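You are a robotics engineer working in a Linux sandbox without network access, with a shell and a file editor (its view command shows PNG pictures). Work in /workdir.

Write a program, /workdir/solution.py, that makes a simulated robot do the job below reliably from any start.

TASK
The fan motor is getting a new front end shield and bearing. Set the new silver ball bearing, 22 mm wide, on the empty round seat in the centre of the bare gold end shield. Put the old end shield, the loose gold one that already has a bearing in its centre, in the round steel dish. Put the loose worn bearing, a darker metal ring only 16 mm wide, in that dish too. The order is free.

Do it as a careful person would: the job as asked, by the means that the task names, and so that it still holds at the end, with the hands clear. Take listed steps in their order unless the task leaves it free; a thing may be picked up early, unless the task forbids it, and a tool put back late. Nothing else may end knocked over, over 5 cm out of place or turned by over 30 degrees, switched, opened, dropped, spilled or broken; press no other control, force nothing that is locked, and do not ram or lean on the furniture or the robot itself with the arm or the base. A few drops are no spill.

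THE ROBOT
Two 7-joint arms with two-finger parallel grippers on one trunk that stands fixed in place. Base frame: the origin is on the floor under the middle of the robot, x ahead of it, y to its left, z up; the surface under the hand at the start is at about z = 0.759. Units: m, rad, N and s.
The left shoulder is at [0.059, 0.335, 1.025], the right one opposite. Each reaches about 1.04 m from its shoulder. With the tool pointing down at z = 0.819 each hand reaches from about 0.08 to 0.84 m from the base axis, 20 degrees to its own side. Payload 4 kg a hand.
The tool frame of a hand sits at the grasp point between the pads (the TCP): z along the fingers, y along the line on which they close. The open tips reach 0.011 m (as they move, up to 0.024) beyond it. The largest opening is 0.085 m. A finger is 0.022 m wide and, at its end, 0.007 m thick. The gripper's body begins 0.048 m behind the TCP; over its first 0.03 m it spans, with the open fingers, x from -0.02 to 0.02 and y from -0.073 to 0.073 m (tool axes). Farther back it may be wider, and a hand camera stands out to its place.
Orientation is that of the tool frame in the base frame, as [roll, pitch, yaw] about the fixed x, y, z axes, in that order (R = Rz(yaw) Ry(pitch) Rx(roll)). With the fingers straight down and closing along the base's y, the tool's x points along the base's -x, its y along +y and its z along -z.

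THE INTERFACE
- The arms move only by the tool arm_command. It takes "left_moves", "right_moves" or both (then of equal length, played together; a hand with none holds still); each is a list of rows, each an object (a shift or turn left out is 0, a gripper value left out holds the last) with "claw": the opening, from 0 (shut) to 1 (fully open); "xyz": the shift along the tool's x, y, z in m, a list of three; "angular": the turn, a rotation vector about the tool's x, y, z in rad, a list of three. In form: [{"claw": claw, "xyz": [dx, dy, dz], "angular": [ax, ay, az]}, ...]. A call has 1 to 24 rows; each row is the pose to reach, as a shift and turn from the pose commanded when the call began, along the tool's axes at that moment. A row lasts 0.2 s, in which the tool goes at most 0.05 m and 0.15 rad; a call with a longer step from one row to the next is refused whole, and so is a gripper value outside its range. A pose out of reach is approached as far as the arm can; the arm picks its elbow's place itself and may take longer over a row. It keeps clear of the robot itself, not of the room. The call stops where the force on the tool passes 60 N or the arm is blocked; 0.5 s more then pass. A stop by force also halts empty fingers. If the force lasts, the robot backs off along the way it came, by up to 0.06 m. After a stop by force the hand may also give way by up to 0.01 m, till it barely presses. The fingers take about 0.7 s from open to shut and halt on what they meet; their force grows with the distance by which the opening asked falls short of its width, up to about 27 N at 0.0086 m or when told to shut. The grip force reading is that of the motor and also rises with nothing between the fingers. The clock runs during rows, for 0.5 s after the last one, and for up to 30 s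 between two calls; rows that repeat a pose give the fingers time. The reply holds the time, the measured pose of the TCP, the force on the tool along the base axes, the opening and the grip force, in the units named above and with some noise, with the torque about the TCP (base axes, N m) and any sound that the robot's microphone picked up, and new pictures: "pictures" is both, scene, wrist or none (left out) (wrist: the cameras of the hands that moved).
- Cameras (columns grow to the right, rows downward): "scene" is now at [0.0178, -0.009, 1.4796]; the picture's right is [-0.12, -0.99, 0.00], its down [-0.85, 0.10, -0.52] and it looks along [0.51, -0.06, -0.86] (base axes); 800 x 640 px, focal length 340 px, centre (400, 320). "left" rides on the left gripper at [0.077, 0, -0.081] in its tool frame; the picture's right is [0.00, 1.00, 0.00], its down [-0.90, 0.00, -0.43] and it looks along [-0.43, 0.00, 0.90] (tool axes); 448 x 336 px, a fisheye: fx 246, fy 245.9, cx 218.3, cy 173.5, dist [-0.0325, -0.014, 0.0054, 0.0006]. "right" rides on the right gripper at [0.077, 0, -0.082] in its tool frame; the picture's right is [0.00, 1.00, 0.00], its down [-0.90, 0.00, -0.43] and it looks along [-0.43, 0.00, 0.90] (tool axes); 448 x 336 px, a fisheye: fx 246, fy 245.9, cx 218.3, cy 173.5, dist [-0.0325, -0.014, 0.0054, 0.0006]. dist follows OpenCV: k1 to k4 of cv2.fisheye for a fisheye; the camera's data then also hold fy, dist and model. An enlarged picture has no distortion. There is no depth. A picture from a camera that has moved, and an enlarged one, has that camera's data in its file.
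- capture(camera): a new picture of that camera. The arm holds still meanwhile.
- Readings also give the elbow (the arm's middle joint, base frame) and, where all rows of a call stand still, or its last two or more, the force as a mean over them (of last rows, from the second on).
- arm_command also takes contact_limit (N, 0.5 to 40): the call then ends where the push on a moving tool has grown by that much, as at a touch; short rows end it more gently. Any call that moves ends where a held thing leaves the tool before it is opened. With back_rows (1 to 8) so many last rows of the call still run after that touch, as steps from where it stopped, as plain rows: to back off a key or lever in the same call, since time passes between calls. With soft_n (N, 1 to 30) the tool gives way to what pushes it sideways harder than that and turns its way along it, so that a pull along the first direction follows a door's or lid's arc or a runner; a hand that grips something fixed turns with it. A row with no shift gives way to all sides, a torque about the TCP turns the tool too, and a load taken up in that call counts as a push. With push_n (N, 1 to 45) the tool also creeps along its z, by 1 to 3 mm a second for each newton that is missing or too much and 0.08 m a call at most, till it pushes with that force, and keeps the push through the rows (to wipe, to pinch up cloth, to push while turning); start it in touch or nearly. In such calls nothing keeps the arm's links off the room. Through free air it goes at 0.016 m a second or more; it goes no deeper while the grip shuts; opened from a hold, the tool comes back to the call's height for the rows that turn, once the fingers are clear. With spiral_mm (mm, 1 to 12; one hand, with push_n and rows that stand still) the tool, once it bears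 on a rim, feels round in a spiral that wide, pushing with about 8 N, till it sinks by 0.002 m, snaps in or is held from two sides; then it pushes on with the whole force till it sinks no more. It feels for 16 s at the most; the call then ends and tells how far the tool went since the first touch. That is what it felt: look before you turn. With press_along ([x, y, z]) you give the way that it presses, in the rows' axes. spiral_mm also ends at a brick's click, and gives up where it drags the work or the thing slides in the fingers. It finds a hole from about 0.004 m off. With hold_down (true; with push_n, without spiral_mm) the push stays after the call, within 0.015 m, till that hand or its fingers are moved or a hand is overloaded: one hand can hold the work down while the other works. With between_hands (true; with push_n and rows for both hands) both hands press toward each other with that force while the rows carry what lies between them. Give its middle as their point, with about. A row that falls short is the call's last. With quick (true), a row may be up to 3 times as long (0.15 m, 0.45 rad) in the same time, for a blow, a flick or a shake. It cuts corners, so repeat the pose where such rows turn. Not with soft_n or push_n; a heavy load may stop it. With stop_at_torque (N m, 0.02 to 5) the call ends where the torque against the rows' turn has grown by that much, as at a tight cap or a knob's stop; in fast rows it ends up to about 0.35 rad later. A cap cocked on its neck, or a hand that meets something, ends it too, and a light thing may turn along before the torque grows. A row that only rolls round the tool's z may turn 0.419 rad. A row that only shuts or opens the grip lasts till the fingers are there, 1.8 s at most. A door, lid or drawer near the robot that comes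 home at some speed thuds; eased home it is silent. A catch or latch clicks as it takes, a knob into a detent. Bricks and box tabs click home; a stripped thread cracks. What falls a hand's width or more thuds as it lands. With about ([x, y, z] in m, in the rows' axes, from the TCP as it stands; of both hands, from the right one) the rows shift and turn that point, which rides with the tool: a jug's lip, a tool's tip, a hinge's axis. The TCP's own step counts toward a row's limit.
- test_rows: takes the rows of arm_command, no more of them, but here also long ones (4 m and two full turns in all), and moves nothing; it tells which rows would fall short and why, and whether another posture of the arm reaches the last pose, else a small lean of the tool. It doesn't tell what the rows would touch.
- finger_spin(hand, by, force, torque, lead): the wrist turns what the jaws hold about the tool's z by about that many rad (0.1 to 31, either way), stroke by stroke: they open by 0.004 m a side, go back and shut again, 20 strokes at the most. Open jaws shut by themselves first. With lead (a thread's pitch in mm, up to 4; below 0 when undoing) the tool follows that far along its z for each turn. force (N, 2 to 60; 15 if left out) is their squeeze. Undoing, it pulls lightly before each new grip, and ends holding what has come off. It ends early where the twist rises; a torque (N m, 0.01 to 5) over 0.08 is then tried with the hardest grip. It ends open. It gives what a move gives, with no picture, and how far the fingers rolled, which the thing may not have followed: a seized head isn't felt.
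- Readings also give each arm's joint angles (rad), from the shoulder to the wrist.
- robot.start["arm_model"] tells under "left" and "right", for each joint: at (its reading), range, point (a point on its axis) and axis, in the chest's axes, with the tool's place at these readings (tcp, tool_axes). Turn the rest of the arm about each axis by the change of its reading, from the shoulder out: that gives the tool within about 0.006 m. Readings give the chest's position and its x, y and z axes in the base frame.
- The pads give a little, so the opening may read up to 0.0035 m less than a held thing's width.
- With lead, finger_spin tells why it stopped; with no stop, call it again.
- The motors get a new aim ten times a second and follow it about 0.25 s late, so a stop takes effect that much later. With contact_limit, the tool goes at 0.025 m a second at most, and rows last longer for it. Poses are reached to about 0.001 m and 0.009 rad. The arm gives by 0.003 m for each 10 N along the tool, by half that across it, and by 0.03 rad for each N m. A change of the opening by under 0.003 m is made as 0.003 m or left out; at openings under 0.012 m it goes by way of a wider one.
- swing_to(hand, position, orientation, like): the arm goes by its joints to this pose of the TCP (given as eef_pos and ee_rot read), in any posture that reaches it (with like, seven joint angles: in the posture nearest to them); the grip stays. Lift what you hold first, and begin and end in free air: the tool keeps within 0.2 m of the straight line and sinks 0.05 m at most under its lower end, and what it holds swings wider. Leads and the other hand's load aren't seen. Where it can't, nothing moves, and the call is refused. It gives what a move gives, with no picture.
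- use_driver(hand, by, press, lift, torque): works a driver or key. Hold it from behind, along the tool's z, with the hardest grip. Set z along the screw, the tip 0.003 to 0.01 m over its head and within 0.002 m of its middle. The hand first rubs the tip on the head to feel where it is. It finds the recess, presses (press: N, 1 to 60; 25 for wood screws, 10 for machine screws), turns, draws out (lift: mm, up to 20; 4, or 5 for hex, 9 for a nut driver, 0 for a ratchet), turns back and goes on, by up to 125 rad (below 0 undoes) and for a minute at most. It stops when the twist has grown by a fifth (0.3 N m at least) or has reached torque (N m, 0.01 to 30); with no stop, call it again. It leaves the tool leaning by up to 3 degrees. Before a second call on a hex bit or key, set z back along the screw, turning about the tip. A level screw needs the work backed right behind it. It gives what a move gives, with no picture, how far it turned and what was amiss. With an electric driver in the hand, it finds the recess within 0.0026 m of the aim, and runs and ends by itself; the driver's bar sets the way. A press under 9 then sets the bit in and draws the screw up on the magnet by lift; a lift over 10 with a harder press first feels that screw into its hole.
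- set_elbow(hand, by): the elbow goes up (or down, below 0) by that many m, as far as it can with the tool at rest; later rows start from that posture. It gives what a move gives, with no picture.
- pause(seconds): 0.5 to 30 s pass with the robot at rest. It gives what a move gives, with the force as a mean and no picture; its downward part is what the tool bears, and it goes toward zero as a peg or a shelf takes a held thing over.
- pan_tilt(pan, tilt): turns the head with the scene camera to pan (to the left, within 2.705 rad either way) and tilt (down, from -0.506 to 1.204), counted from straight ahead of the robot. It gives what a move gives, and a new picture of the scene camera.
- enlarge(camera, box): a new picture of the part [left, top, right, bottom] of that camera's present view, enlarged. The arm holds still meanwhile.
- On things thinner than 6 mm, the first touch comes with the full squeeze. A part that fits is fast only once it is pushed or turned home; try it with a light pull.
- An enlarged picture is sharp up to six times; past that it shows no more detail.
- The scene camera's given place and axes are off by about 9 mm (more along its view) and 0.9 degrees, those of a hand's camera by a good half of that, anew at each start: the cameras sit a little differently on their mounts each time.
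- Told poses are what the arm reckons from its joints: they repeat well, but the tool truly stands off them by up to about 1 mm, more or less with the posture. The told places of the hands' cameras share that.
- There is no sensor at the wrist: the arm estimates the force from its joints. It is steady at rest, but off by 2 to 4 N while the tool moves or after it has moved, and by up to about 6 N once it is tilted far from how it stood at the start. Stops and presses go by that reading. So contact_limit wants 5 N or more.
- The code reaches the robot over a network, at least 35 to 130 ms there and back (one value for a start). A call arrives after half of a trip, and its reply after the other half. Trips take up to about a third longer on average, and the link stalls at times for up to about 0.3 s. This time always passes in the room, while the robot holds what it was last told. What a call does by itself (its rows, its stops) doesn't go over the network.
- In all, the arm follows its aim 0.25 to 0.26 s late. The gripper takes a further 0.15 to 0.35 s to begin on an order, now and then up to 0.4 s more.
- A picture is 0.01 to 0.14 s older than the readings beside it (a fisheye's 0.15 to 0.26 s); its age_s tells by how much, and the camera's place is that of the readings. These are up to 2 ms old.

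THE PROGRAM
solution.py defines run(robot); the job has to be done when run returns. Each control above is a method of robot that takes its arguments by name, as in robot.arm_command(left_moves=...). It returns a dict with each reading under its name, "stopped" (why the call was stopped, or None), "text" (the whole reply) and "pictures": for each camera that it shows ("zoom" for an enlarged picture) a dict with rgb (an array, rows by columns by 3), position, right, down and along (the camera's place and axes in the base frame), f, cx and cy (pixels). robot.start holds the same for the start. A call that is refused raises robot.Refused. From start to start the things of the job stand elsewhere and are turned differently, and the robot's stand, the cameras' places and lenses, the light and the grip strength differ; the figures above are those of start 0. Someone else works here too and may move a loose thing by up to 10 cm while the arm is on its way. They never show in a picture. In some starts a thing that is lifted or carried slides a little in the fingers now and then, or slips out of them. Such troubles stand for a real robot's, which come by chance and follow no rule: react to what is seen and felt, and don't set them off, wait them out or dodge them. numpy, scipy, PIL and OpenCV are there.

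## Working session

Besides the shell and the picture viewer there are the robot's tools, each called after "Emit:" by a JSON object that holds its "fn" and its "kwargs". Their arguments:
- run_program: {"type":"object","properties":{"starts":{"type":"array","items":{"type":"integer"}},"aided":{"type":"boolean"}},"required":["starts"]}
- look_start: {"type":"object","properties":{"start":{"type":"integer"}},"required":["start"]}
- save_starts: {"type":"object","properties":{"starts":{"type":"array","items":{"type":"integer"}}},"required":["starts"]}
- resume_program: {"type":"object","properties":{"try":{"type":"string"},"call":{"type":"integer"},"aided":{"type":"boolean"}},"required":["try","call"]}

Start 0 reads:
t: 0.0
left_eef_pos: [0.4803, 0.2535, 1.0223]
left_ee_rot: [3.14, -0.002, -3.141]
left_ft_force: [0.0, 0.0, 0.0]
left_wrist_torque: [0.0, 0.0, 0.0]
left_width: 0.0851
left_grip_force: 0.0
left_joint angles: [-0.206, 0.36, -0.541, 1.552, 0.192, 1.285, 2.779]
left_elbow: [0.2013, 0.3659, 1.42]
right_eef_pos: [0.4371, -0.1426, 1.114]
right_ee_rot: [-3.142, 0.0, -3.142]
right_ft_force: [0.0, 0.0, 0.0]
right_wrist_torque: [0.0, 0.0, 0.0]
right_width: 0.0851
right_grip_force: 0.1
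right_joint angles: [0.037, 0.312, -0.609, 1.325, 0.176, 1.559, 2.517]
right_elbow: [0.1861, -0.3319, 1.426]
chest position: [-0.0, -0.0001, 1.0249]
chest axes: [[1.0, -0.0002, 0.0], [0.0002, 1.0, 0.0], [0.0, 0.0, 1.0]]
head pan, tilt: [-0.122, 1.03]
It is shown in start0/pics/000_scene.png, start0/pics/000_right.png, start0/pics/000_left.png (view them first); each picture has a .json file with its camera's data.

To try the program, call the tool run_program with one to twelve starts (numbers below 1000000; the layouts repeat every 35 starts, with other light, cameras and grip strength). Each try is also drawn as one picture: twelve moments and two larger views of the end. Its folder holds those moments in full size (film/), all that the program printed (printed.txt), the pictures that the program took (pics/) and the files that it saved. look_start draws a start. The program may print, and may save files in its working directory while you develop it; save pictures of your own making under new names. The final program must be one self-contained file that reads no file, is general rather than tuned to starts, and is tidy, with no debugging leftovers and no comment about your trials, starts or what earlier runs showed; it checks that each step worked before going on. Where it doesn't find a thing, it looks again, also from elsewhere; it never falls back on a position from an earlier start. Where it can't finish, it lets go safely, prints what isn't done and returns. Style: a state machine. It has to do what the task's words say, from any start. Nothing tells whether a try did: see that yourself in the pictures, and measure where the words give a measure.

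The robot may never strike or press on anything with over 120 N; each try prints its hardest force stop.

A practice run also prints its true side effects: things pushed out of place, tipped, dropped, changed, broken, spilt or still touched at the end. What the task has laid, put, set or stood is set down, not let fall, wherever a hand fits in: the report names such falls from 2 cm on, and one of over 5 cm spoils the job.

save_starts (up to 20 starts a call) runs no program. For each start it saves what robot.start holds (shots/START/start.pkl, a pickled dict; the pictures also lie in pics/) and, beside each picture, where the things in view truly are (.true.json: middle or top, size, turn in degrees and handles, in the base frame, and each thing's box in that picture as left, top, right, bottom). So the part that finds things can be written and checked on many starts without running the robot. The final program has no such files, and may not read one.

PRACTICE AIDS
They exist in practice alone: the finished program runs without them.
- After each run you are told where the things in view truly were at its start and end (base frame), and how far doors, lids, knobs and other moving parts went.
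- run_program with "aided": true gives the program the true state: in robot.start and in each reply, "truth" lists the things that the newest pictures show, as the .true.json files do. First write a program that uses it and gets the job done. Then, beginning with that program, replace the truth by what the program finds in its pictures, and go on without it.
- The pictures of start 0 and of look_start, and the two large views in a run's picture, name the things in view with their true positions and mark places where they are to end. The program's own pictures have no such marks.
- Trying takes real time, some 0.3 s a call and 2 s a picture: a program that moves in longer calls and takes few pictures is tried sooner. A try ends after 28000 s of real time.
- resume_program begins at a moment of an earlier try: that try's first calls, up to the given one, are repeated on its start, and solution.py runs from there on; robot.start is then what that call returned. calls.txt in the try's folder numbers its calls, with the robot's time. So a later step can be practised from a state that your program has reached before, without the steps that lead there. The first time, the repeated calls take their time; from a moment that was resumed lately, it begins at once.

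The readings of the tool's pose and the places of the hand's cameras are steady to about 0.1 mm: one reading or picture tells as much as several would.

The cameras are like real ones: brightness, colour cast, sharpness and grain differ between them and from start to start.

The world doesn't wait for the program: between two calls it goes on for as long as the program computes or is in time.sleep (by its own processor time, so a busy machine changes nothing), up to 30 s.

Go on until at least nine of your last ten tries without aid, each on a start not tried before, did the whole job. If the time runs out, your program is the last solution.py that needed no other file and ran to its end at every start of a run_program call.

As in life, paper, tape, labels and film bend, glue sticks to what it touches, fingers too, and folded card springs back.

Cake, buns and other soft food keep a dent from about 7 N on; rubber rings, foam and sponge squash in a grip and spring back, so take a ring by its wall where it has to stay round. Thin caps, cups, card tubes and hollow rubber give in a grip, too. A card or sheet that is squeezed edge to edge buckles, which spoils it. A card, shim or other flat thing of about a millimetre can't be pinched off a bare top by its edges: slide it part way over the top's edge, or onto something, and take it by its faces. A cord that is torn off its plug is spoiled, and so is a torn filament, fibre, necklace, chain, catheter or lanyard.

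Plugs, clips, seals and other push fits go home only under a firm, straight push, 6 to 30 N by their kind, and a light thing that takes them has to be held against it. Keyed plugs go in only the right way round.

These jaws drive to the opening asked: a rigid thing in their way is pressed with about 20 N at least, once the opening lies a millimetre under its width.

```bash
cd /workdir; ls -laR . | head -50; cat start0/pics/*.json; nproc; python3 --version
```

```text
.:
total 16
drwxr-xr-x  4 agent agent 4096 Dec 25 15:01 .
drwxr-xr-x 22 root  root  4096 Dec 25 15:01 ..
drwxr-xr-x  2 agent agent 4096 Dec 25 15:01 pics
drwxr-xr-x  3 agent agent 4096 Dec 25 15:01 start0

./pics:
total 8
drwxr-xr-x 2 agent agent 4096 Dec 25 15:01 .
drwxr-xr-x 4 agent agent 4096 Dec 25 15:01 ..

./start0:
total 12
drwxr-xr-x 3 agent agent 4096 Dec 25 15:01 .
drwxr-xr-x 4 agent agent 4096 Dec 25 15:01 ..
drwxr-xr-x 2 agent agent 4096 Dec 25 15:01 pics

./start0/pics:
total 1168
drwxr-xr-x 2 agent agent   4096 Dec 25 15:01 .
drwxr-xr-x 3 agent agent   4096 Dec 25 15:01 ..
-rw-r--r-- 1 agent agent    271 Jan  1  1970 000_left.json
-rw-r--r-- 1 agent agent 219630 Jan  1  1970 000_left.png
-rw-r--r-- 1 agent agent    272 Jan  1  1970 000_right.json
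-rw-r--r-- 1 agent agent 240905 Jan  1  1970 000_right.png
-rw-r--r-- 1 agent agent    197 Jan  1  1970 000_scene.json
-rw-r--r-- 1 agent agent 710420 Jan  1  1970 000_scene.png
{"position": [0.4029, 0.2529, 1.1039], "right": [0.0015, 1.0, 0.0024], "down": [0.9031, -0.0024, 0.4295], "along": [0.4295, 0.0016, -0.9031], "f": 246.0, "cx": 218.3, "cy": 173.5, "fy": 245.9, "dist": [-0.0325, -0.014, 0.0054, 0.0006], "model": "fisheye", "age_s": 0.183}{"position": [0.3606, -0.1433, 1.1946], "right": [0.002, 1.0, 0.0003], "down": [0.9026, -0.0019, 0.4305], "along": [0.4305, -0.0006, -0.9026], "f": 246.0, "cx": 218.3, "cy": 173.5, "fy": 245.9, "dist": [-0.0325, -0.014, 0.0054, 0.0006], "model": "fisheye", "age_s": 0.227}{"position": [0.0178, -0.009, 1.4796], "right": [-0.1214, -0.9926, 0.0], "down": [-0.8509, 0.104, -0.515], "along": [0.5111, -0.0625, -0.8572], "f": 340.5, "cx": 400.0, "cy": 320.0, "age_s": 0.083}2
Python 3.13.15
```

View /workdir/start0/pics/000_scene.png

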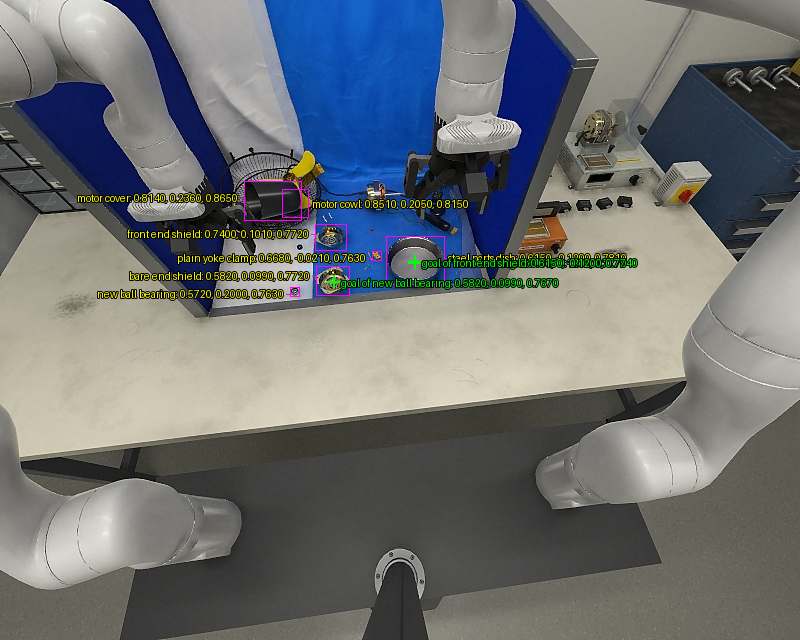

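View /workdir/start0/pics/000_right.png

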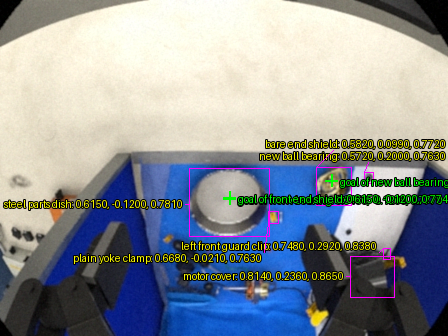

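View /workdir/start0/pics/000_left.png

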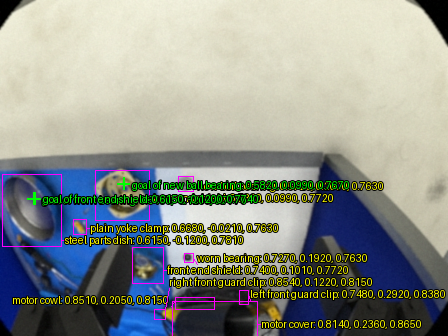

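Emit:
{"fn": "save_starts", "kwargs": {"starts": [0,1,2,3,4,5,6,7,8,9,10,11,12,13,14,15,16,17,18,19]}}

```text
shots/0: start.pkl, pics/000_scene.true.json, pics/000_right.true.json, pics/000_left.true.json
shots/1: start.pkl, pics/000_scene.true.json, pics/000_right.true.json, pics/000_left.true.json
shots/2: start.pkl, pics/000_scene.true.json, pics/000_right.true.json, pics/000_left.true.json
shots/3: start.pkl, pics/000_scene.true.json, pics/000_right.true.json, pics/000_left.true.json
shots/4: start.pkl, pics/000_scene.true.json, pics/000_right.true.json, pics/000_left.true.json
shots/5: start.pkl, pics/000_scene.true.json, pics/000_right.true.json, pics/000_left.true.json
shots/6: start.pkl, pics/000_scene.true.json, pics/000_right.true.json, pics/000_left.true.json
shots/7: start.pkl, pics/000_scene.true.json, pics/000_right.true.json, pics/000_left.true.json
shots/8: start.pkl, pics/000_scene.true.json, pics/000_right.true.json, pics/000_left.true.json
shots/9: start.pkl, pics/000_scene.true.json, pics/000_right.true.json, pics/000_left.true.json
shots/10: start.pkl, pics/000_scene.true.json, pics/000_right.true.json, pics/000_left.true.json
shots/11: start.pkl, pics/000_scene.true.json, pics/000_right.true.json, pics/000_left.true.json
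shots/12: start.pkl, pics/000_scene.true.json, pics/000_right.true.json, pics/000_left.true.json
shots/13: start.pkl, pics/000_scene.true.json, pics/000_right.true.json, pics/000_left.true.json
shots/14: start.pkl, pics/000_scene.true.json, pics/000_right.true.json, pics/000_left.true.json
shots/15: start.pkl, pics/000_scene.true.json, pics/000_right.true.json, pics/000_left.true.json
shots/16: start.pkl, pics/000_scene.true.json, pics/000_right.true.json, pics/000_left.true.json
shots/17: start.pkl, pics/000_scene.true.json, pics/000_right.true.json, pics/000_left.true.json
shots/18: start.pkl, pics/000_scene.true.json, pics/000_right.true.json, pics/000_left.true.json
shots/19: start.pkl, pics/000_scene.true.json, pics/000_right.true.json, pics/000_left.true.json
```

Emit:
{"fn": "look_start", "kwargs": {"start": 1}}

```text
t: 0.0
left_eef_pos: [0.499, 0.2157, 1.0434]
left_ee_rot: [-3.14, 0.002, -3.141]
left_ft_force: [0.0, 0.0, 0.0]
left_wrist_torque: [0.0, 0.0, 0.0]
left_width: 0.0851
left_grip_force: 0.1
left_joint angles: [-0.386, 0.569, -1.1, 1.407, 0.503, 1.464, 2.443]
left_elbow: [0.2621, 0.4221, 1.3819]
right_eef_pos: [0.4909, -0.2337, 1.0522]
right_ee_rot: [-3.141, 0.0, -3.141]
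right_ft_force: [0.0, 0.0, 0.0]
right_wrist_torque: [0.0, 0.0, 0.0]
right_width: 0.0851
right_grip_force: 0.1
right_joint angles: [-0.426, 0.513, -1.058, 1.424, 0.445, 1.459, 2.519]
right_elbow: [0.2399, -0.4211, 1.3941]
chest position: [-0.0, -0.0001, 1.0247]
chest axes: [[1.0, -0.0002, 0.0], [0.0002, 1.0, 0.0], [0.0, 0.0, 1.0]]
head pan, tilt: [-0.056, 0.761]
pictures: runs/002_start1/pics/000_scene.png, runs/002_start1/pics/000_right.png, runs/002_start1/pics/000_left.png
```

Emit:
{"fn": "save_starts", "kwargs": {"starts": [20,21,22,23,24,25,26,27,28,29,30,31,32,33,34]}}

```text
shots/20: start.pkl, pics/000_scene.true.json, pics/000_right.true.json, pics/000_left.true.json
shots/21: start.pkl, pics/000_scene.true.json, pics/000_right.true.json, pics/000_left.true.json
shots/22: start.pkl, pics/000_scene.true.json, pics/000_right.true.json, pics/000_left.true.json
shots/23: start.pkl, pics/000_scene.true.json, pics/000_right.true.json, pics/000_left.true.json
shots/24: start.pkl, pics/000_scene.true.json, pics/000_right.true.json, pics/000_left.true.json
shots/25: start.pkl, pics/000_scene.true.json, pics/000_right.true.json, pics/000_left.true.json
shots/26: start.pkl, pics/000_scene.true.json, pics/000_right.true.json, pics/000_left.true.json
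shots/27: start.pkl, pics/000_scene.true.json, pics/000_right.true.json, pics/000_left.true.json
shots/28: start.pkl, pics/000_scene.true.json, pics/000_right.true.json, pics/000_left.true.json
shots/29: start.pkl, pics/000_scene.true.json, pics/000_right.true.json, pics/000_left.true.json
shots/30: start.pkl, pics/000_scene.true.json, pics/000_right.true.json, pics/000_left.true.json
shots/31: start.pkl, pics/000_scene.true.json, pics/000_right.true.json, pics/000_left.true.json
shots/32: start.pkl, pics/000_scene.true.json, pics/000_right.true.json, pics/000_left.true.json
shots/33: start.pkl, pics/000_scene.true.json, pics/000_right.true.json, pics/000_left.true.json
shots/34: start.pkl, pics/000_scene.true.json, pics/000_right.true.json, pics/000_left.true.json
```

```bash
cd /workdir; ls -R shots/0; cat shots/0/pics/000_scene.true.json; echo; cat shots/0/pics/000_left.true.json; python3 -c "
import pickle
d=pickle.load(open('shots/0/start.pkl','rb'))
for k,v in d.items():
    if k=='pictures':
        for c,p in v.items(): print(c,{a:(b if a!='rgb' else b.shape) for a,b in p.items()})
    else: print(k,repr(v))
"
```

```text
shots/0:
pics
start.pkl

shots/0/pics:
000_left.json
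000_left.png
000_left.true.json
000_right.json
000_right.png
000_right.true.json
000_scene.json
000_scene.png
000_scene.true.json
{"time_s": 0.0, "things": [{"name": "worn bearing", "centre": [0.727, 0.192, 0.763], "size": [0.016, 0.016, 0.006], "yaw": -90.0, "tilt": 0, "foot_top_z": [0.76, 0.766]}, {"name": "steel parts dish", "centre": [0.615, -0.12, 0.781], "size": [0.15, 0.146, 0.042], "yaw": -90.0, "tilt": 0, "foot_top_z": [0.76, 0.802], "box": [386, 236, 444, 284]}, {"name": "front end shield", "centre": [0.74, 0.101, 0.772], "size": [0.071, 0.071, 0.024], "yaw": -38.0, "tilt": 0, "foot_top_z": [0.76, 0.784], "box": [315, 224, 346, 250]}, {"name": "dish", "top": [0.615, -0.12, 0.774], "size": [0.094, 0.094], "yaw": -90.0}, {"name": "new ball bearing", "centre": [0.572, 0.2, 0.763], "size": [0.022, 0.022, 0.007], "yaw": -58.0, "tilt": 0, "foot_top_z": [0.76, 0.767], "box": [290, 287, 299, 296]}, {"name": "bearing seat", "top": [0.582, 0.099, 0.767], "size": [0.024, 0.024], "yaw": -152.0}, {"name": "bare end shield", "centre": [0.582, 0.099, 0.772], "size": [0.071, 0.071, 0.024], "yaw": -152.0, "tilt": 0, "foot_top_z": [0.76, 0.784], "box": [316, 266, 349, 295]}, {"name": "left front guard clip", "centre": [0.748, 0.292, 0.838], "handles": [[0.742, 0.294, 0.836]], "moves": "turns", "axis": [-0.22, -0.95, -0.23], "pivot": [0.76, 0.288, 0.843], "now": 90.0, "shut_open": [0.0, 90.0]}, {"name": "motor cover", "centre": [0.814, 0.236, 0.865], "size": [0.099, 0.099, 0.134], "yaw": -3.0, "tilt": 103, "foot_top_z": [0.785, 0.946], "box": [244, 181, 301, 220]}, {"name": "plain yoke clamp", "centre": [0.668, -0.021, 0.763], "size": [0.027, 0.014, 0.007], "yaw": 22.0, "tilt": 0, "foot_top_z": [0.76, 0.767], "box": [372, 251, 381, 260]}, {"name": "motor cowl", "centre": [0.851,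 0.205, 0.815], "size": [0.097, 0.097, 0.022], "yaw": -95.0, "tilt": 10, "foot_top_z": [0.794, 0.836], "box": [282, 189, 308, 217]}, {"name": "right front guard clip", "centre": [0.854, 0.122, 0.815], "handles": [[0.853, 0.115, 0.812]], "moves": "turns", "axis": [0.97, -0.25, 0.07], "pivot": [0.857, 0.133, 0.822], "now": 90.0, "shut_open": [0.0, 90.0]}]}
{"time_s": 0.0, "things": [{"name": "worn bearing", "centre": [0.727, 0.192, 0.763], "size": [0.016, 0.016, 0.006], "yaw": -90.0, "tilt": 0, "foot_top_z": [0.76, 0.766], "box": [184, 253, 193, 262]}, {"name": "steel parts dish", "centre": [0.615, -0.12, 0.781], "size": [0.15, 0.146, 0.042], "yaw": -90.0, "tilt": 0, "foot_top_z": [0.76, 0.802], "box": [2, 174, 61, 246]}, {"name": "front end shield", "centre": [0.74, 0.101, 0.772], "size": [0.071, 0.071, 0.024], "yaw": -38.0, "tilt": 0, "foot_top_z": [0.76, 0.784], "box": [132, 247, 163, 283]}, {"name": "dish", "top": [0.615, -0.12, 0.774], "size": [0.094, 0.094], "yaw": -90.0}, {"name": "new ball bearing", "centre": [0.572, 0.2, 0.763], "size": [0.022, 0.022, 0.007], "yaw": -58.0, "tilt": 0, "foot_top_z": [0.76, 0.767], "box": [178, 176, 193, 191]}, {"name": "bearing seat", "top": [0.582, 0.099, 0.767], "size": [0.024, 0.024], "yaw": -152.0}, {"name": "bare end shield", "centre": [0.582, 0.099, 0.772], "size": [0.071, 0.071, 0.024], "yaw": -152.0, "tilt": 0, "foot_top_z": [0.76, 0.784], "box": [95, 170, 149, 220]}, {"name": "left front guard clip", "centre": [0.748, 0.292, 0.838], "handles": [[0.742, 0.294, 0.836]], "moves": "turns", "axis": [-0.22, -0.95, -0.23], "pivot": [0.76, 0.288, 0.843], "now": 90.0, "shut_open": [0.0, 90.0], "box": [239, 290, 248, 304]}, {"name": "motor cover", "centre": [0.814, 0.236, 0.865], "size": [0.099, 0.099, 0.134], "yaw": -3.0, "tilt": 103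, "foot_top_z": [0.785, 0.946], "box": [172, 301, 257, 353]}, {"name": "plain yoke clamp", "centre": [0.668, -0.021, 0.763], "size": [0.027, 0.014, 0.007], "yaw": 22.0, "tilt": 0, "foot_top_z": [0.76, 0.767], "box": [73, 219, 86, 234]}, {"name": "motor cowl", "centre": [0.851, 0.205, 0.815], "size": [0.097, 0.097, 0.022], "yaw": -95.0, "tilt": 10, "foot_top_z": [0.794, 0.836], "box": [175, 297, 214, 309]}, {"name": "right front guard clip", "centre": [0.854, 0.122, 0.815], "handles": [[0.853, 0.115, 0.812]], "moves": "turns", "axis": [0.97, -0.25, 0.07], "pivot": [0.857, 0.133, 0.822], "now": 90.0, "shut_open": [0.0, 90.0], "box": [154, 309, 165, 319]}]}stopped None
text 't: 0.0\nleft_eef_pos: [0.4803, 0.2535, 1.0223]\nleft_ee_rot: [3.14, -0.002, -3.141]\nleft_ft_force: [0.0, 0.0, 0.0]\nleft_wrist_torque: [0.0, 0.0, 0.0]\nleft_width: 0.0851\nleft_grip_force: 0.0\nleft_joint angles: [-0.206, 0.36, -0.541, 1.552, 0.192, 1.285, 2.779]\nleft_elbow: [0.2013, 0.3659, 1.42]\nright_eef_pos: [0.4371, -0.1426, 1.114]\nright_ee_rot: [-3.142, 0.0, -3.142]\nright_ft_force: [0.0, 0.0, 0.0]\nright_wrist_torque: [0.0, 0.0, 0.0]\nright_width: 0.0851\nright_grip_force: 0.1\nright_joint angles: [0.037, 0.312, -0.609, 1.325, 0.176, 1.559, 2.517]\nright_elbow: [0.1861, -0.3319, 1.426]\nchest position: [-0.0, -0.0001, 1.0249]\nchest axes: [[1.0, -0.0002, 0.0], [0.0002, 1.0, 0.0], [0.0, 0.0, 1.0]]\nhead pan, tilt: [-0.122, 1.03]'
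t 0.0
left_eef_pos [0.4803, 0.2535, 1.0223]
left_ee_rot [3.14, -0.002, -3.141]
left_ft_force [0.0, 0.0, 0.0]
left_wrist_torque [0.0, 0.0, 0.0]
left_width 0.0851
left_grip_force 0.0
left_joint angles [-0.206, 0.36, -0.541, 1.552, 0.192, 1.285, 2.779]
left_elbow [0.2013, 0.3659, 1.42]
right_eef_pos [0.4371, -0.1426, 1.114]
right_ee_rot [-3.142, 0.0, -3.142]
right_ft_force [0.0, 0.0, 0.0]
right_wrist_torque [0.0, 0.0, 0.0]
right_width 0.0851
right_grip_force 0.1
right_joint angles [0.037, 0.312, -0.609, 1.325, 0.176, 1.559, 2.517]
right_elbow [0.1861, -0.3319, 1.426]
chest position [-0.0, -0.0001, 1.0249]
chest axes [[1.0, -0.0002, 0.0], [0.0002, 1.0, 0.0], [0.0, 0.0, 1.0]]
head pan, tilt [-0.122, 1.03]
scene {'position': array([ 0.0178, -0.009 ,  1.4796]), 'right': array([-0.1214, -0.9926,  0.    ]), 'down': array([-0.8509,  0.104 , -0.515 ]), 'along': array([ 0.5111, -0.0625, -0.8572]), 'f': 340.5, 'cx': 400.0, 'cy': 320.0, 'age_s': 0.083, 'rgb': (640, 800, 3)}
right {'position': array([ 0.3606, -0.1433,  1.1946]), 'right': array([2.e-03, 1.e+00, 3.e-04]), 'down': array([ 0.9026, -0.0019,  0.4305]), 'along': array([ 4.305e-01, -6.000e-04, -9.026e-01]), 'f': 246.0, 'cx': 218.3, 'cy': 173.5, 'fy': 245.9, 'dist': array([-0.0325, -0.014 ,  0.0054,  0.0006]), 'model': 'fisheye', 'age_s': 0.227, 'rgb': (336, 448, 3)}
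left {'position': array([0.4029, 0.2529, 1.1039]), 'right': array([0.0015, 1.    , 0.0024]), 'down': array([ 0.9031, -0.0024,  0.4295]), 'along': array([ 0.4295,  0.0016, -0.9031]), 'f': 246.0, 'cx': 218.3, 'cy': 173.5, 'fy': 245.9, 'dist': array([-0.0325, -0.014 ,  0.0054,  0.0006]), 'model': 'fisheye', 'age_s': 0.183, 'rgb': (336, 448, 3)}
arm_model {'left': {'at': [-0.20525, 0.36024, -0.5414, 1.5516, 0.19234, 1.28474, 2.77891], 'range': [[-3.05433, 3.05433], [-2.19911, 2.19911], [-3.05433, 3.05433], [0.03491, 2.53073], [-3.05433, 3.05433], [-2.04204, 2.04204], [-3.05433, 3.05433]], 'point': [[0.06, 0.33, -0.1284], [0.0589, 0.3353, 0.0], [0.1302, 0.3566, 0.1969], [0.2009, 0.3658, 0.3949], [0.3859, 0.289, 0.3368], [0.4808, 0.2529, 0.3067], [0.4805, 0.2531, 0.1393]], 'axis': [[0.0, 0.0, -1.0], [-0.2039, 0.979, 0.0], [0.3451, 0.0719, 0.9358], [0.2974, 0.9373, -0.1816], [0.8967, -0.3395, -0.2841], [0.3546, 0.935, 0.0016], [-0.0014, 0.0022, -1.0]], 'slides': [False, False, False, False, False, False, False], 'tcp': [0.4803, 0.2534, -0.0028], 'tool_axes': [[-1.0, -0.0002, 0.0014], [-0.0002, 1.0, 0.0022], [-0.0014, 0.0022, -1.0]]}, 'right': {'at': [0.03683, 0.31259, -0.60895, 1.32418, 0.1768, 1.55875, 2.51642], 'range': [[-3.05433, 3.05433], [-2.19911, 2.19911], [-3.05433, 3.05433], [0.03491, 2.53073], [-3.05433, 3.05433], [-2.04204, 2.04204], [-3.05433, 3.05433]], 'point': [[0.06, -0.33, -0.1284], [0.0602, -0.3354, 0.0], [0.1251, -0.3394, 0.2002], [0.1861, -0.3319, 0.4015], [0.3515, -0.2049, 0.4], [0.4373, -0.1427, 0.3987], [0.4371, -0.1426, 0.2313]], 'axis': [[0.0, 0.0, 1.0], [-0.0368, 0.9993, 0.0], [-0.3074, -0.0113, -0.9515], [-0.5741, 0.7996, 0.176], [-0.811, -0.585, 0.0123], [-0.585, 0.811, 0.0], [0.0003, 0.0001, 1.0]], 'slides': [False, False, False, False, False, False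, False], 'tcp': [0.4371, -0.1427, 0.0892], 'tool_axes': [[-1.0, 0.0003, 0.0003], [0.0003, 1.0, -0.0001], [-0.0003, -0.0001, -1.0]]}}
```

View /workdir/runs/002_start1/pics/000_scene.png

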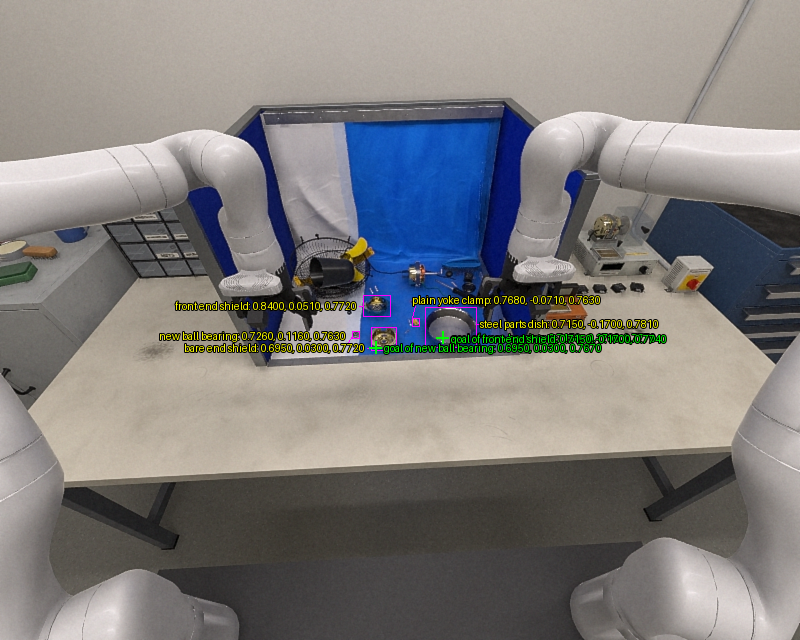

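```bash
cd /workdir; cat > tab.py <<'E'
import json,pickle,numpy as np
names=['worn bearing','new ball bearing','front end shield','bare end shield','steel parts dish','plain yoke clamp','motor cover']
alln=set()
for s in range(35):
    T={}
    for c in ['scene','left','right']:
        for t in json.load(open(f'shots/{s}/pics/000_{c}.true.json'))['things']:
            T.setdefault(t['name'],t); alln.add(t['name'])
    d=pickle.load(open(f'shots/{s}/start.pkl','rb'))
    print(s,' | '.join((f"{T[n]['centre'][0]:.3f},{T[n]['centre'][1]:.3f},{T[n]['centre'][2]:.3f},{T[n]['yaw']:.0f}" if n in T else '-') for n in names), '|', d['left_eef_pos'],d['right_eef_pos'],d['head pan, tilt'])
print(alln)
E
python3 tab.py
```

```text
0 0.727,0.192,0.763,-90 | 0.572,0.200,0.763,-58 | 0.740,0.101,0.772,-38 | 0.582,0.099,0.772,-152 | 0.615,-0.120,0.781,-90 | 0.668,-0.021,0.763,22 | 0.814,0.236,0.865,-3 | [0.4803, 0.2535, 1.0223] [0.4371, -0.1426, 1.114] [-0.122, 1.03]
1 - | 0.726,0.116,0.763,-118 | 0.840,0.051,0.772,-38 | 0.695,0.030,0.772,-90 | 0.715,-0.170,0.781,-90 | 0.768,-0.071,0.763,22 | - | [0.499, 0.2157, 1.0434] [0.4909, -0.2337, 1.0522] [-0.056, 0.761]
2 - | 0.575,0.141,0.763,161 | 0.740,0.051,0.772,-38 | 0.592,0.048,0.772,57 | 0.631,-0.199,0.781,0 | - | 0.814,0.186,0.865,-3 | [0.4223, 0.1817, 1.0651] [0.4154, -0.1985, 1.1204] [-0.089, 0.988]
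3 - | 0.614,0.163,0.763,-34 | 0.790,0.101,0.772,-38 | 0.645,0.080,0.772,-90 | 0.664,-0.206,0.781,-79 | - | - | [0.4245, 0.1763, 1.1003] [0.4241, -0.1778, 1.0887] [-0.302, 0.892]
4 - | 0.679,0.166,0.763,144 | 0.790,0.101,0.772,-38 | 0.645,0.080,0.772,-90 | 0.665,-0.120,0.781,-90 | - | - | [0.426, 0.1727, 1.1225] [0.4187, -0.1908, 1.0843] [-0.168, 0.763]
5 - | 0.616,0.199,0.763,-144 | 0.790,0.101,0.772,-38 | 0.645,0.080,0.772,-90 | 0.665,-0.120,0.781,-90 | 0.718,-0.021,0.763,22 | - | [0.4063, 0.2153, 1.1211] [0.4434, -0.1225, 1.0823] [-0.091, 0.988]
6 0.777,0.192,0.763,-90 | 0.612,0.198,0.763,132 | 0.790,0.101,0.772,-38 | 0.629,0.093,0.772,-55 | 0.647,-0.163,0.781,7 | 0.718,-0.021,0.763,22 | 0.864,0.236,0.865,-3 | [0.4964, 0.2212, 1.0171] [0.4234, -0.1774, 1.085] [0.024, 1.026]
7 0.712,0.208,0.763,-171 | 0.562,0.184,0.763,-12 | 0.740,0.101,0.772,-38 | 0.572,0.084,0.772,30 | 0.615,-0.120,0.781,-90 | 0.668,-0.021,0.763,22 | 0.814,0.236,0.865,-3 | [0.491, 0.2324, 1.0373] [0.4374, -0.1404, 1.0979] [0.276, 0.831]
8 0.727,0.142,0.763,-90 | 0.595,0.148,0.763,-148 | 0.740,0.051,0.772,-38 | 0.595,0.030,0.772,-90 | 0.615,-0.170,0.781,-90 | 0.668,-0.071,0.763,22 | 0.814,0.186,0.865,-3 | [0.4781, 0.2578, 1.0532] [0.5191, -0.1608, 1.0341] [-0.148, 0.925]
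9 0.708,0.144,0.763,-178 | 0.582,0.115,0.763,25 | 0.740,0.051,0.772,-38 | 0.595,0.030,0.772,-90 | 0.615,-0.170,0.781,-90 | 0.668,-0.071,0.763,22 | - | [0.406, 0.2163, 1.1152] [0.5116, -0.1825, 1.0362] [0.024, 0.771]
10 - | 0.694,0.134,0.763,-162 | 0.840,0.051,0.772,-38 | 0.668,0.031,0.772,107 | 0.715,-0.170,0.781,-90 | 0.768,-0.071,0.763,22 | - | [0.4934, 0.2265, 1.0486] [0.483, -0.2497, 1.0571] [0.232, 0.953]
11 0.727,0.142,0.763,-90 | 0.564,0.148,0.763,1 | 0.740,0.051,0.772,-38 | 0.595,0.030,0.772,-90 | 0.627,-0.240,0.781,1 | 0.668,-0.071,0.763,22 | - | [0.4404, 0.1312, 1.1136] [0.4896, -0.2361, 1.0571] [0.089, 0.859]
12 - | 0.710,0.130,0.763,-90 | 0.840,0.051,0.772,-38 | - | 0.715,-0.170,0.781,-90 | - | - | [0.4213, 0.1851, 1.1152] [0.4104, -0.2074, 1.0862] [-0.279, 0.709]
13 0.727,0.142,0.763,-90 | 0.609,0.112,0.763,-168 | 0.740,0.051,0.772,-38 | 0.595,0.030,0.772,-90 | 0.615,-0.170,0.781,-90 | 0.668,-0.071,0.763,22 | - | [0.4155, 0.1971, 1.0866] [0.4989, -0.215, 1.0452] [-0.225, 0.883]
14 0.727,0.192,0.763,-90 | 0.610,0.180,0.763,-90 | 0.740,0.101,0.772,-38 | 0.587,0.100,0.772,30 | 0.615,-0.120,0.781,-90 | 0.668,-0.021,0.763,22 | 0.814,0.236,0.865,-3 | [0.4785, 0.2573, 1.0792] [0.4372, -0.1421, 1.0596] [-0.105, 0.972]
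15 0.771,0.098,0.763,170 | 0.660,0.080,0.763,-90 | 0.790,0.001,0.772,-38 | 0.640,-0.003,0.772,-38 | 0.655,-0.234,0.781,-88 | 0.718,-0.121,0.763,22 | - | [0.3292, 0.5519, 1.0588] [0.4649, -0.2817, 1.0469] [-0.356, 0.817]
16 0.727,0.192,0.763,-90 | 0.610,0.180,0.763,-90 | 0.740,0.101,0.772,-38 | 0.583,0.070,0.772,90 | 0.615,-0.120,0.781,-90 | 0.668,-0.021,0.763,22 | 0.814,0.236,0.865,-3 | [0.4573, 0.2945, 1.0826] [0.4355, -0.147, 1.0812] [-0.175, 0.688]
17 0.818,0.200,0.763,17 | 0.665,0.189,0.763,-11 | 0.840,0.101,0.772,-38 | 0.695,0.080,0.772,-90 | 0.715,-0.120,0.781,-90 | 0.768,-0.021,0.763,22 | - | [0.4571, 0.294, 1.0974] [0.5162, -0.1707, 1.0344] [0.185, 0.667]
18 - | 0.729,0.144,0.763,23 | 0.840,0.051,0.772,-38 | - | 0.715,-0.170,0.781,-90 | - | - | [0.4213, 0.1845, 1.0926] [0.4132, -0.2019, 1.0806] [0.127, 0.569]
19 0.777,0.142,0.763,-90 | 0.644,0.140,0.763,-151 | 0.790,0.051,0.772,-38 | 0.645,0.030,0.772,-90 | 0.662,-0.184,0.781,77 | 0.718,-0.071,0.763,22 | 0.864,0.186,0.865,-3 | [0.5068, 0.1957, 1.0394] [0.4197, -0.1876, 1.094] [0.026, 0.67]
20 0.777,0.142,0.763,-90 | 0.637,0.149,0.763,-152 | 0.790,0.051,0.772,-38 | - | 0.667,-0.248,0.781,-82 | 0.718,-0.071,0.763,22 | - | [0.3192, 0.5635, 1.0565] [0.4858, -0.2441, 1.0764] [-0.052, 0.757]
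21 0.777,0.192,0.763,-90 | 0.629,0.166,0.763,-11 | 0.790,0.101,0.772,-38 | 0.637,0.090,0.772,104 | 0.665,-0.120,0.781,-90 | 0.718,-0.021,0.763,22 | - | [0.4225, 0.1828, 1.0801] [0.4993, -0.2143, 1.0444] [0.052, 0.827]
22 - | 0.670,0.141,0.763,-66 | 0.790,0.051,0.772,-38 | 0.645,0.030,0.772,-90 | 0.645,-0.227,0.781,-96 | 0.718,-0.071,0.763,22 | - | [0.437, 0.1433, 1.1083] [0.4232, -0.1787, 1.0845] [-0.253, 0.997]
23 0.716,0.137,0.763,18 | 0.608,0.145,0.763,-169 | 0.740,0.051,0.772,-38 | 0.595,0.030,0.772,-90 | 0.605,-0.203,0.781,-79 | 0.668,-0.071,0.763,22 | - | [0.4207, 0.1842, 1.1009] [0.5106, -0.1856, 1.0486] [-0.026, 0.737]
24 0.769,0.187,0.763,13 | 0.652,0.175,0.763,51 | 0.790,0.101,0.772,-38 | 0.645,0.080,0.772,-90 | 0.665,-0.120,0.781,-90 | - | 0.864,0.236,0.865,-3 | [0.479, 0.2569, 1.0769] [0.4185, -0.1905, 1.077] [-0.222, 0.761]
25 - | 0.565,0.179,0.763,-117 | 0.740,0.101,0.772,-38 | 0.586,0.096,0.772,-155 | 0.615,-0.120,0.781,-90 | 0.668,-0.021,0.763,22 | 0.814,0.236,0.865,-3 | [0.482, 0.2516, 1.0524] [0.4418, -0.1295, 1.1224] [0.017, 0.871]
26 - | 0.601,0.134,0.763,23 | 0.740,0.051,0.772,-38 | 0.589,0.041,0.772,-110 | 0.615,-0.170,0.781,-90 | 0.668,-0.071,0.763,22 | - | [0.4077, 0.2124, 1.094] [0.4308, -0.1612, 1.1167] [-0.394, 0.672]
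27 0.723,0.109,0.763,-2 | 0.576,0.083,0.763,180 | 0.740,0.001,0.772,-38 | 0.608,-0.012,0.772,87 | 0.611,-0.301,0.781,-83 | 0.668,-0.121,0.763,22 | 0.814,0.136,0.865,-3 | [0.4437, 0.1203, 1.0988] [0.466, -0.2796, 1.0315] [-0.318, 0.707]
28 0.767,0.140,0.763,42 | 0.650,0.119,0.763,-176 | 0.790,0.051,0.772,-38 | 0.638,0.043,0.772,164 | 0.665,-0.170,0.781,-90 | - | - | [0.4134, 0.2018, 1.1144] [0.4227, -0.1824, 1.0914] [-0.021, 0.675]
29 - | 0.640,0.082,0.763,46 | 0.790,0.001,0.772,-38 | 0.645,-0.020,0.772,-90 | 0.665,-0.220,0.781,-90 | - | - | [0.4262, 0.172, 1.0746] [0.424, -0.1776, 1.1134] [-0.321, 0.949]
30 0.727,0.192,0.763,-90 | 0.610,0.180,0.763,-90 | 0.740,0.101,0.772,-38 | 0.582,0.089,0.772,95 | 0.603,-0.159,0.781,1 | 0.668,-0.021,0.763,22 | 0.814,0.236,0.865,-3 | [0.4863, 0.2437, 1.0254] [0.4252, -0.1732, 1.1061] [-0.239, 0.709]
31 0.827,0.142,0.763,-90 | 0.700,0.118,0.763,-148 | 0.840,0.051,0.772,-38 | 0.687,0.038,0.772,56 | 0.716,-0.200,0.781,-101 | 0.768,-0.071,0.763,22 | 0.914,0.186,0.865,-3 | [0.5084, 0.1925, 1.0355] [0.4889, -0.2378, 1.0691] [0.072, 0.747]
32 - | 0.681,0.191,0.763,-11 | 0.790,0.101,0.772,-38 | 0.658,0.097,0.772,-150 | 0.665,-0.120,0.781,-90 | - | - | [0.3944, 0.2374, 1.1011] [0.4472, -0.1065, 1.1201] [0.227, 0.995]
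33 - | 0.673,0.080,0.763,133 | 0.840,0.001,0.772,-38 | 0.688,-0.019,0.772,96 | 0.715,-0.220,0.781,-90 | 0.768,-0.121,0.763,22 | - | [0.4955, 0.2243, 1.0494] [0.502, -0.2077, 1.0171] [-0.321, 0.768]
34 0.759,0.183,0.763,-136 | 0.682,0.171,0.763,-13 | 0.790,0.101,0.772,-38 | 0.660,0.084,0.772,-139 | 0.673,-0.180,0.781,-85 | 0.718,-0.021,0.763,22 | 0.864,0.236,0.865,-3 | [0.4851, 0.2446, 1.0273] [0.4408, -0.1312, 1.0946] [-0.031, 0.665]
{'rear fan guard', 'bare end shield', 'plain yoke clamp', 'steel parts dish', 'new ball bearing', 'motor cover', 'front end shield', 'green motor lead', 'steel-bushed yoke clamp', 'base cap', 'worn bearing', 'left front guard clip', 'wound stator', 'motor cowl', 'bearing seat', 'right front guard clip', 'dish', 'rotor shaft', 'cross-head screwdriver', 'meter switch'}
```

```bash
cd /workdir; cat > mont.py <<'E'
import pickle,cv2,numpy as np,json
ims=[]
for s in [0,2,7,11,15,27]:
    d=pickle.load(open(f'shots/{s}/start.pkl','rb'))
    p=d['pictures']['scene']
    T={t['name']:t for t in json.load(open(f'shots/{s}/pics/000_scene.true.json'))['things']}
    c=np.array(T['front end shield']['centre'])+[-0.03,-0.1,0]-p['position']
    u=int(p['cx']+p['f']*c@p['right']/(c@p['along']));v=int(p['cy']+p['f']*c@p['down']/(c@p['along']))
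    im=p['rgb'][max(v-90,0):max(v-90,0)+180,u-160:u+160]
    ims.append(cv2.resize(im,None,fx=2.5,fy=2.5,interpolation=cv2.INTER_CUBIC))
M=np.vstack([np.hstack(ims[i:i+2]) for i in (0,2,4)])
cv2.imwrite('pics/m.png',M[:,:,::-1])
E
python3 mont.py; python3 - <<'E'
import json
T={}
for s in range(35):
    base=None
    L=[]
    for c in ['scene','left','right']:
        L+=json.load(open(f'/workdir/shots/{s}/pics/000_{c}.true.json'))['things']
    f=[t for t in L if t['name']=='front end shield'][0]['centre']
    for t in L:
        k='centre' if 'centre' in t else 'top'
        T.setdefault(t['name'],set()).add((round(t[k][0]-f[0],3),round(t[k][1]-f[1],3),t[k][2],tuple(t.get('size',())),t.get('yaw'),tuple(t.get('foot_top_z',()))))
for n,v in T.items():
    print(n,len(v))
    for x in sorted(v)[:3]: print('   ',x)
E
```

```text
worn bearing 10
    (-0.032, 0.093, 0.763, (0.016, 0.016, 0.006), -178.0, (0.76, 0.766))
    (-0.031, 0.082, 0.763, (0.016, 0.016, 0.006), -136.0, (0.76, 0.766))
    (-0.028, 0.107, 0.763, (0.016, 0.016, 0.006), -171.0, (0.76, 0.766))
steel parts dish 14
    (-0.145, -0.278, 0.781, (0.15, 0.146, 0.042), -96.0, (0.76, 0.802))
    (-0.143, -0.264, 0.781, (0.15, 0.146, 0.042), 7.0, (0.76, 0.802))
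    (-0.137, -0.26, 0.781, (0.15, 0.146, 0.042), 1.0, (0.76, 0.802))
front end shield 1
    (0.0, 0.0, 0.772, (0.071, 0.071, 0.024), -38.0, (0.76, 0.784))
dish 14
    (-0.145, -0.278, 0.774, (0.094, 0.094), -96.0, ())
    (-0.143, -0.264, 0.774, (0.094, 0.094), 7.0, ())
    (-0.137, -0.26, 0.774, (0.094, 0.094), 1.0, ())
new ball bearing 31
    (-0.178, 0.083, 0.763, (0.022, 0.022, 0.007), -12.0, (0.76, 0.767))
    (-0.178, 0.097, 0.763, (0.022, 0.022, 0.007), 132.0, (0.76, 0.767))
    (-0.176, 0.062, 0.763, (0.022, 0.022, 0.007), -34.0, (0.76, 0.767))
bearing seat 20
    (-0.172, -0.02, 0.767, (0.024, 0.024), 107.0, ())
    (-0.168, -0.017, 0.767, (0.024, 0.024), 30.0, ())
    (-0.161, -0.008, 0.767, (0.024, 0.024), -55.0, ())
bare end shield 19
    (-0.172, -0.02, 0.772, (0.071, 0.071, 0.024), 107.0, (0.76, 0.784))
    (-0.168, -0.017, 0.772, (0.071, 0.071, 0.024), 30.0, (0.76, 0.784))
    (-0.161, -0.008, 0.772, (0.071, 0.071, 0.024), -55.0, (0.76, 0.784))
left front guard clip 1
    (0.008, 0.191, 0.838, (), None, ())
motor cover 1
    (0.074, 0.135, 0.865, (0.099, 0.099, 0.134), -3.0, (0.785, 0.946))
plain yoke clamp 1
    (-0.072, -0.122, 0.763, (0.027, 0.014, 0.007), 22.0, (0.76, 0.767))
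motor cowl 2
    (0.11, 0.105, 0.815, (0.097, 0.097, 0.022), -95.0, (0.794, 0.836))
    (0.111, 0.104, 0.815, (0.097, 0.097, 0.022), -95.0, (0.794, 0.836))
right front guard clip 1
    (0.114, 0.021, 0.815, (), None, ())
steel-bushed yoke clamp 1
    (-0.008, -0.355, 0.763, (0.025, 0.012, 0.007), -40.0, (0.76, 0.767))
cross-head screwdriver 1
    (0.065, -0.273, 0.771, (0.193, 0.025, 0.025), 43.0, (0.754, 0.787))
green motor lead 2
    (0.076, -0.205, 0.768, (), None, ())
    (0.076, -0.204, 0.768, (), None, ())
base cap 1
    (0.086, -0.322, 0.764, (0.05, 0.049, 0.008), -90.0, (0.76, 0.768))
rotor shaft 1
    (0.135, -0.148, 0.797, (), None, ())
wound stator 1
    (0.135, -0.145, 0.797, (0.073, 0.075, 0.046), -91.0, (0.76, 0.833))
meter switch 1
    (-0.124, -0.611, 0.782, (), None, ())
rear fan guard 1
    (0.149, 0.159, 0.835, (0.267, 0.277, 0.05), -89.0, (0.765, 0.904))
```

View /workdir/pics/m.png

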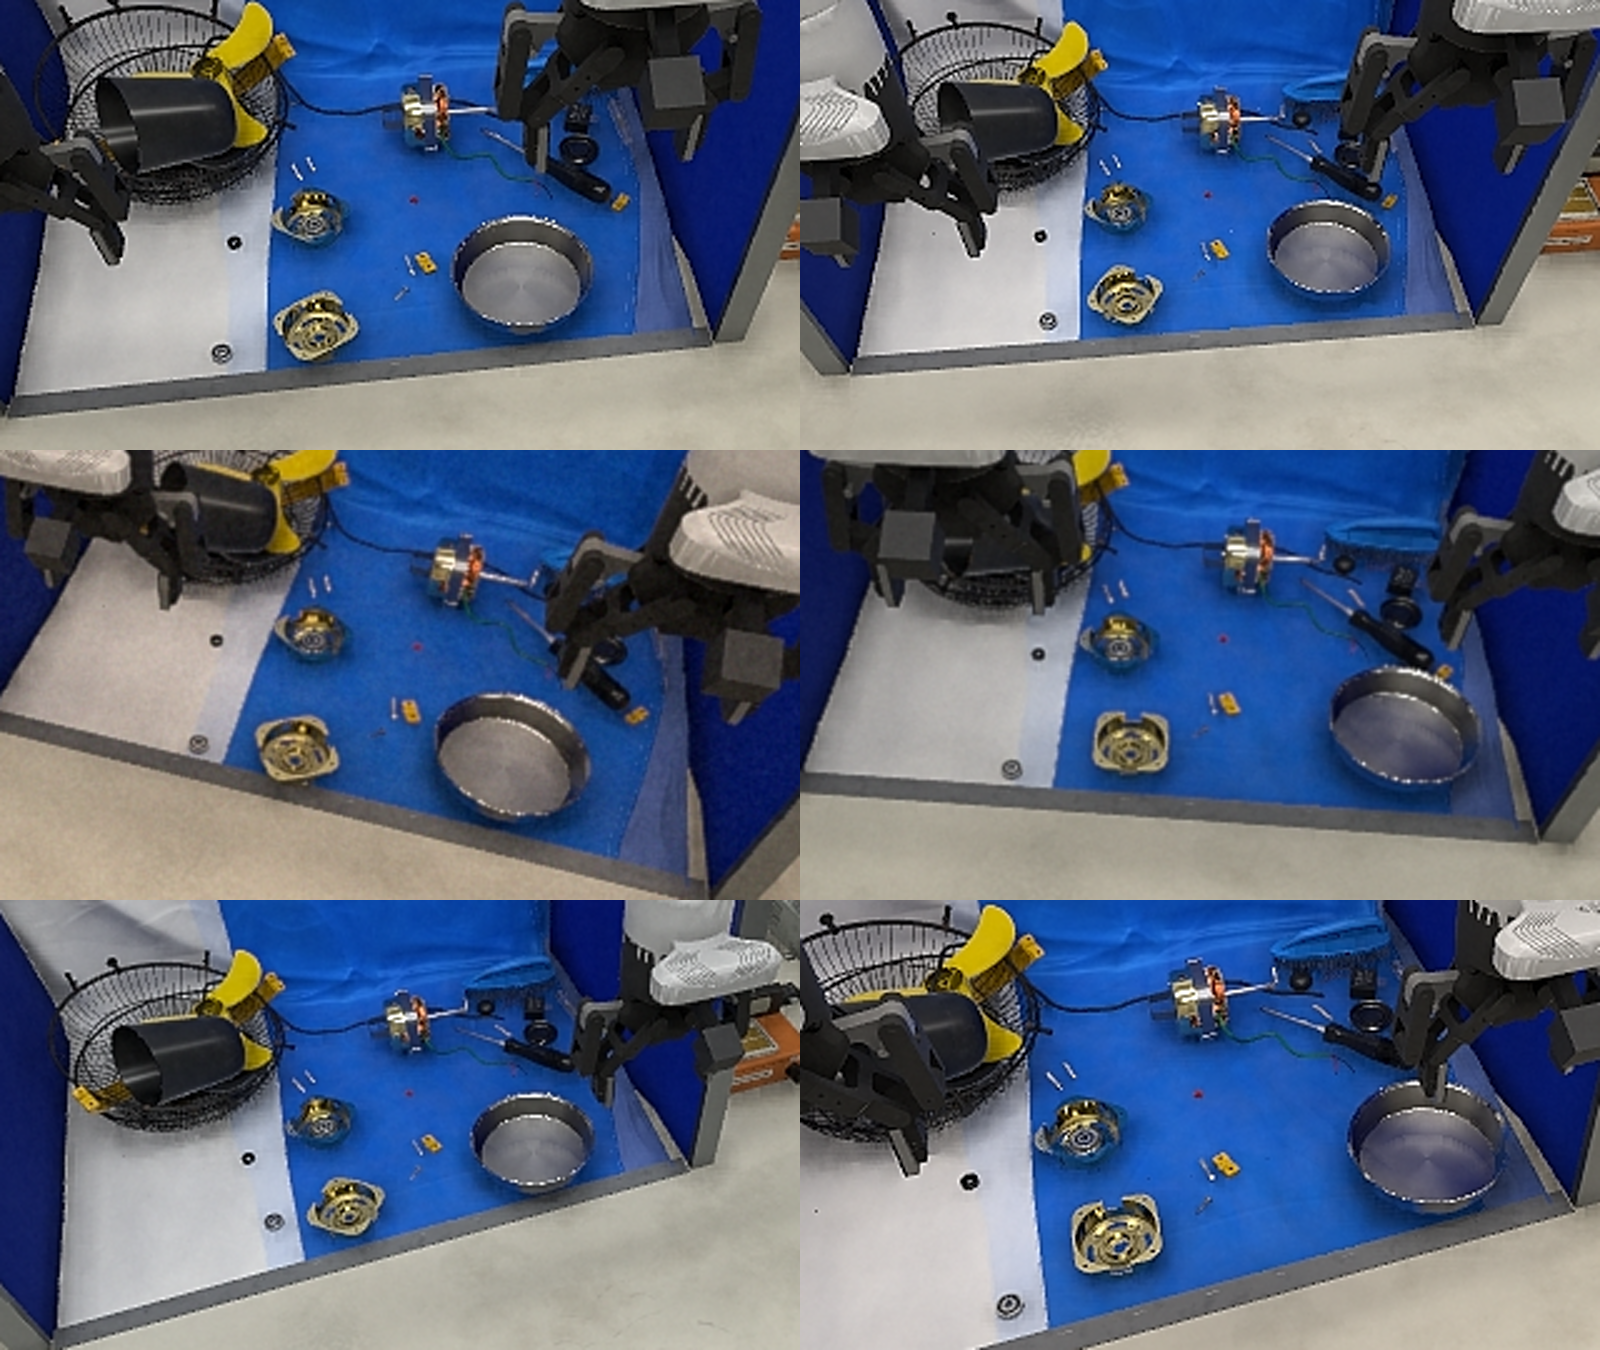

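```bash
cd /workdir; python3 - <<'E'
import pickle,cv2,numpy as np
ims=[pickle.load(open(f'shots/{s}/start.pkl','rb'))['pictures']['scene']['rgb'] for s in (15,18,20,27)]
cv2.imwrite('pics/m.png',np.vstack([np.hstack(ims[:2]),np.hstack(ims[2:])])[:,:,::-1])
E
```

```text
(no output)
```

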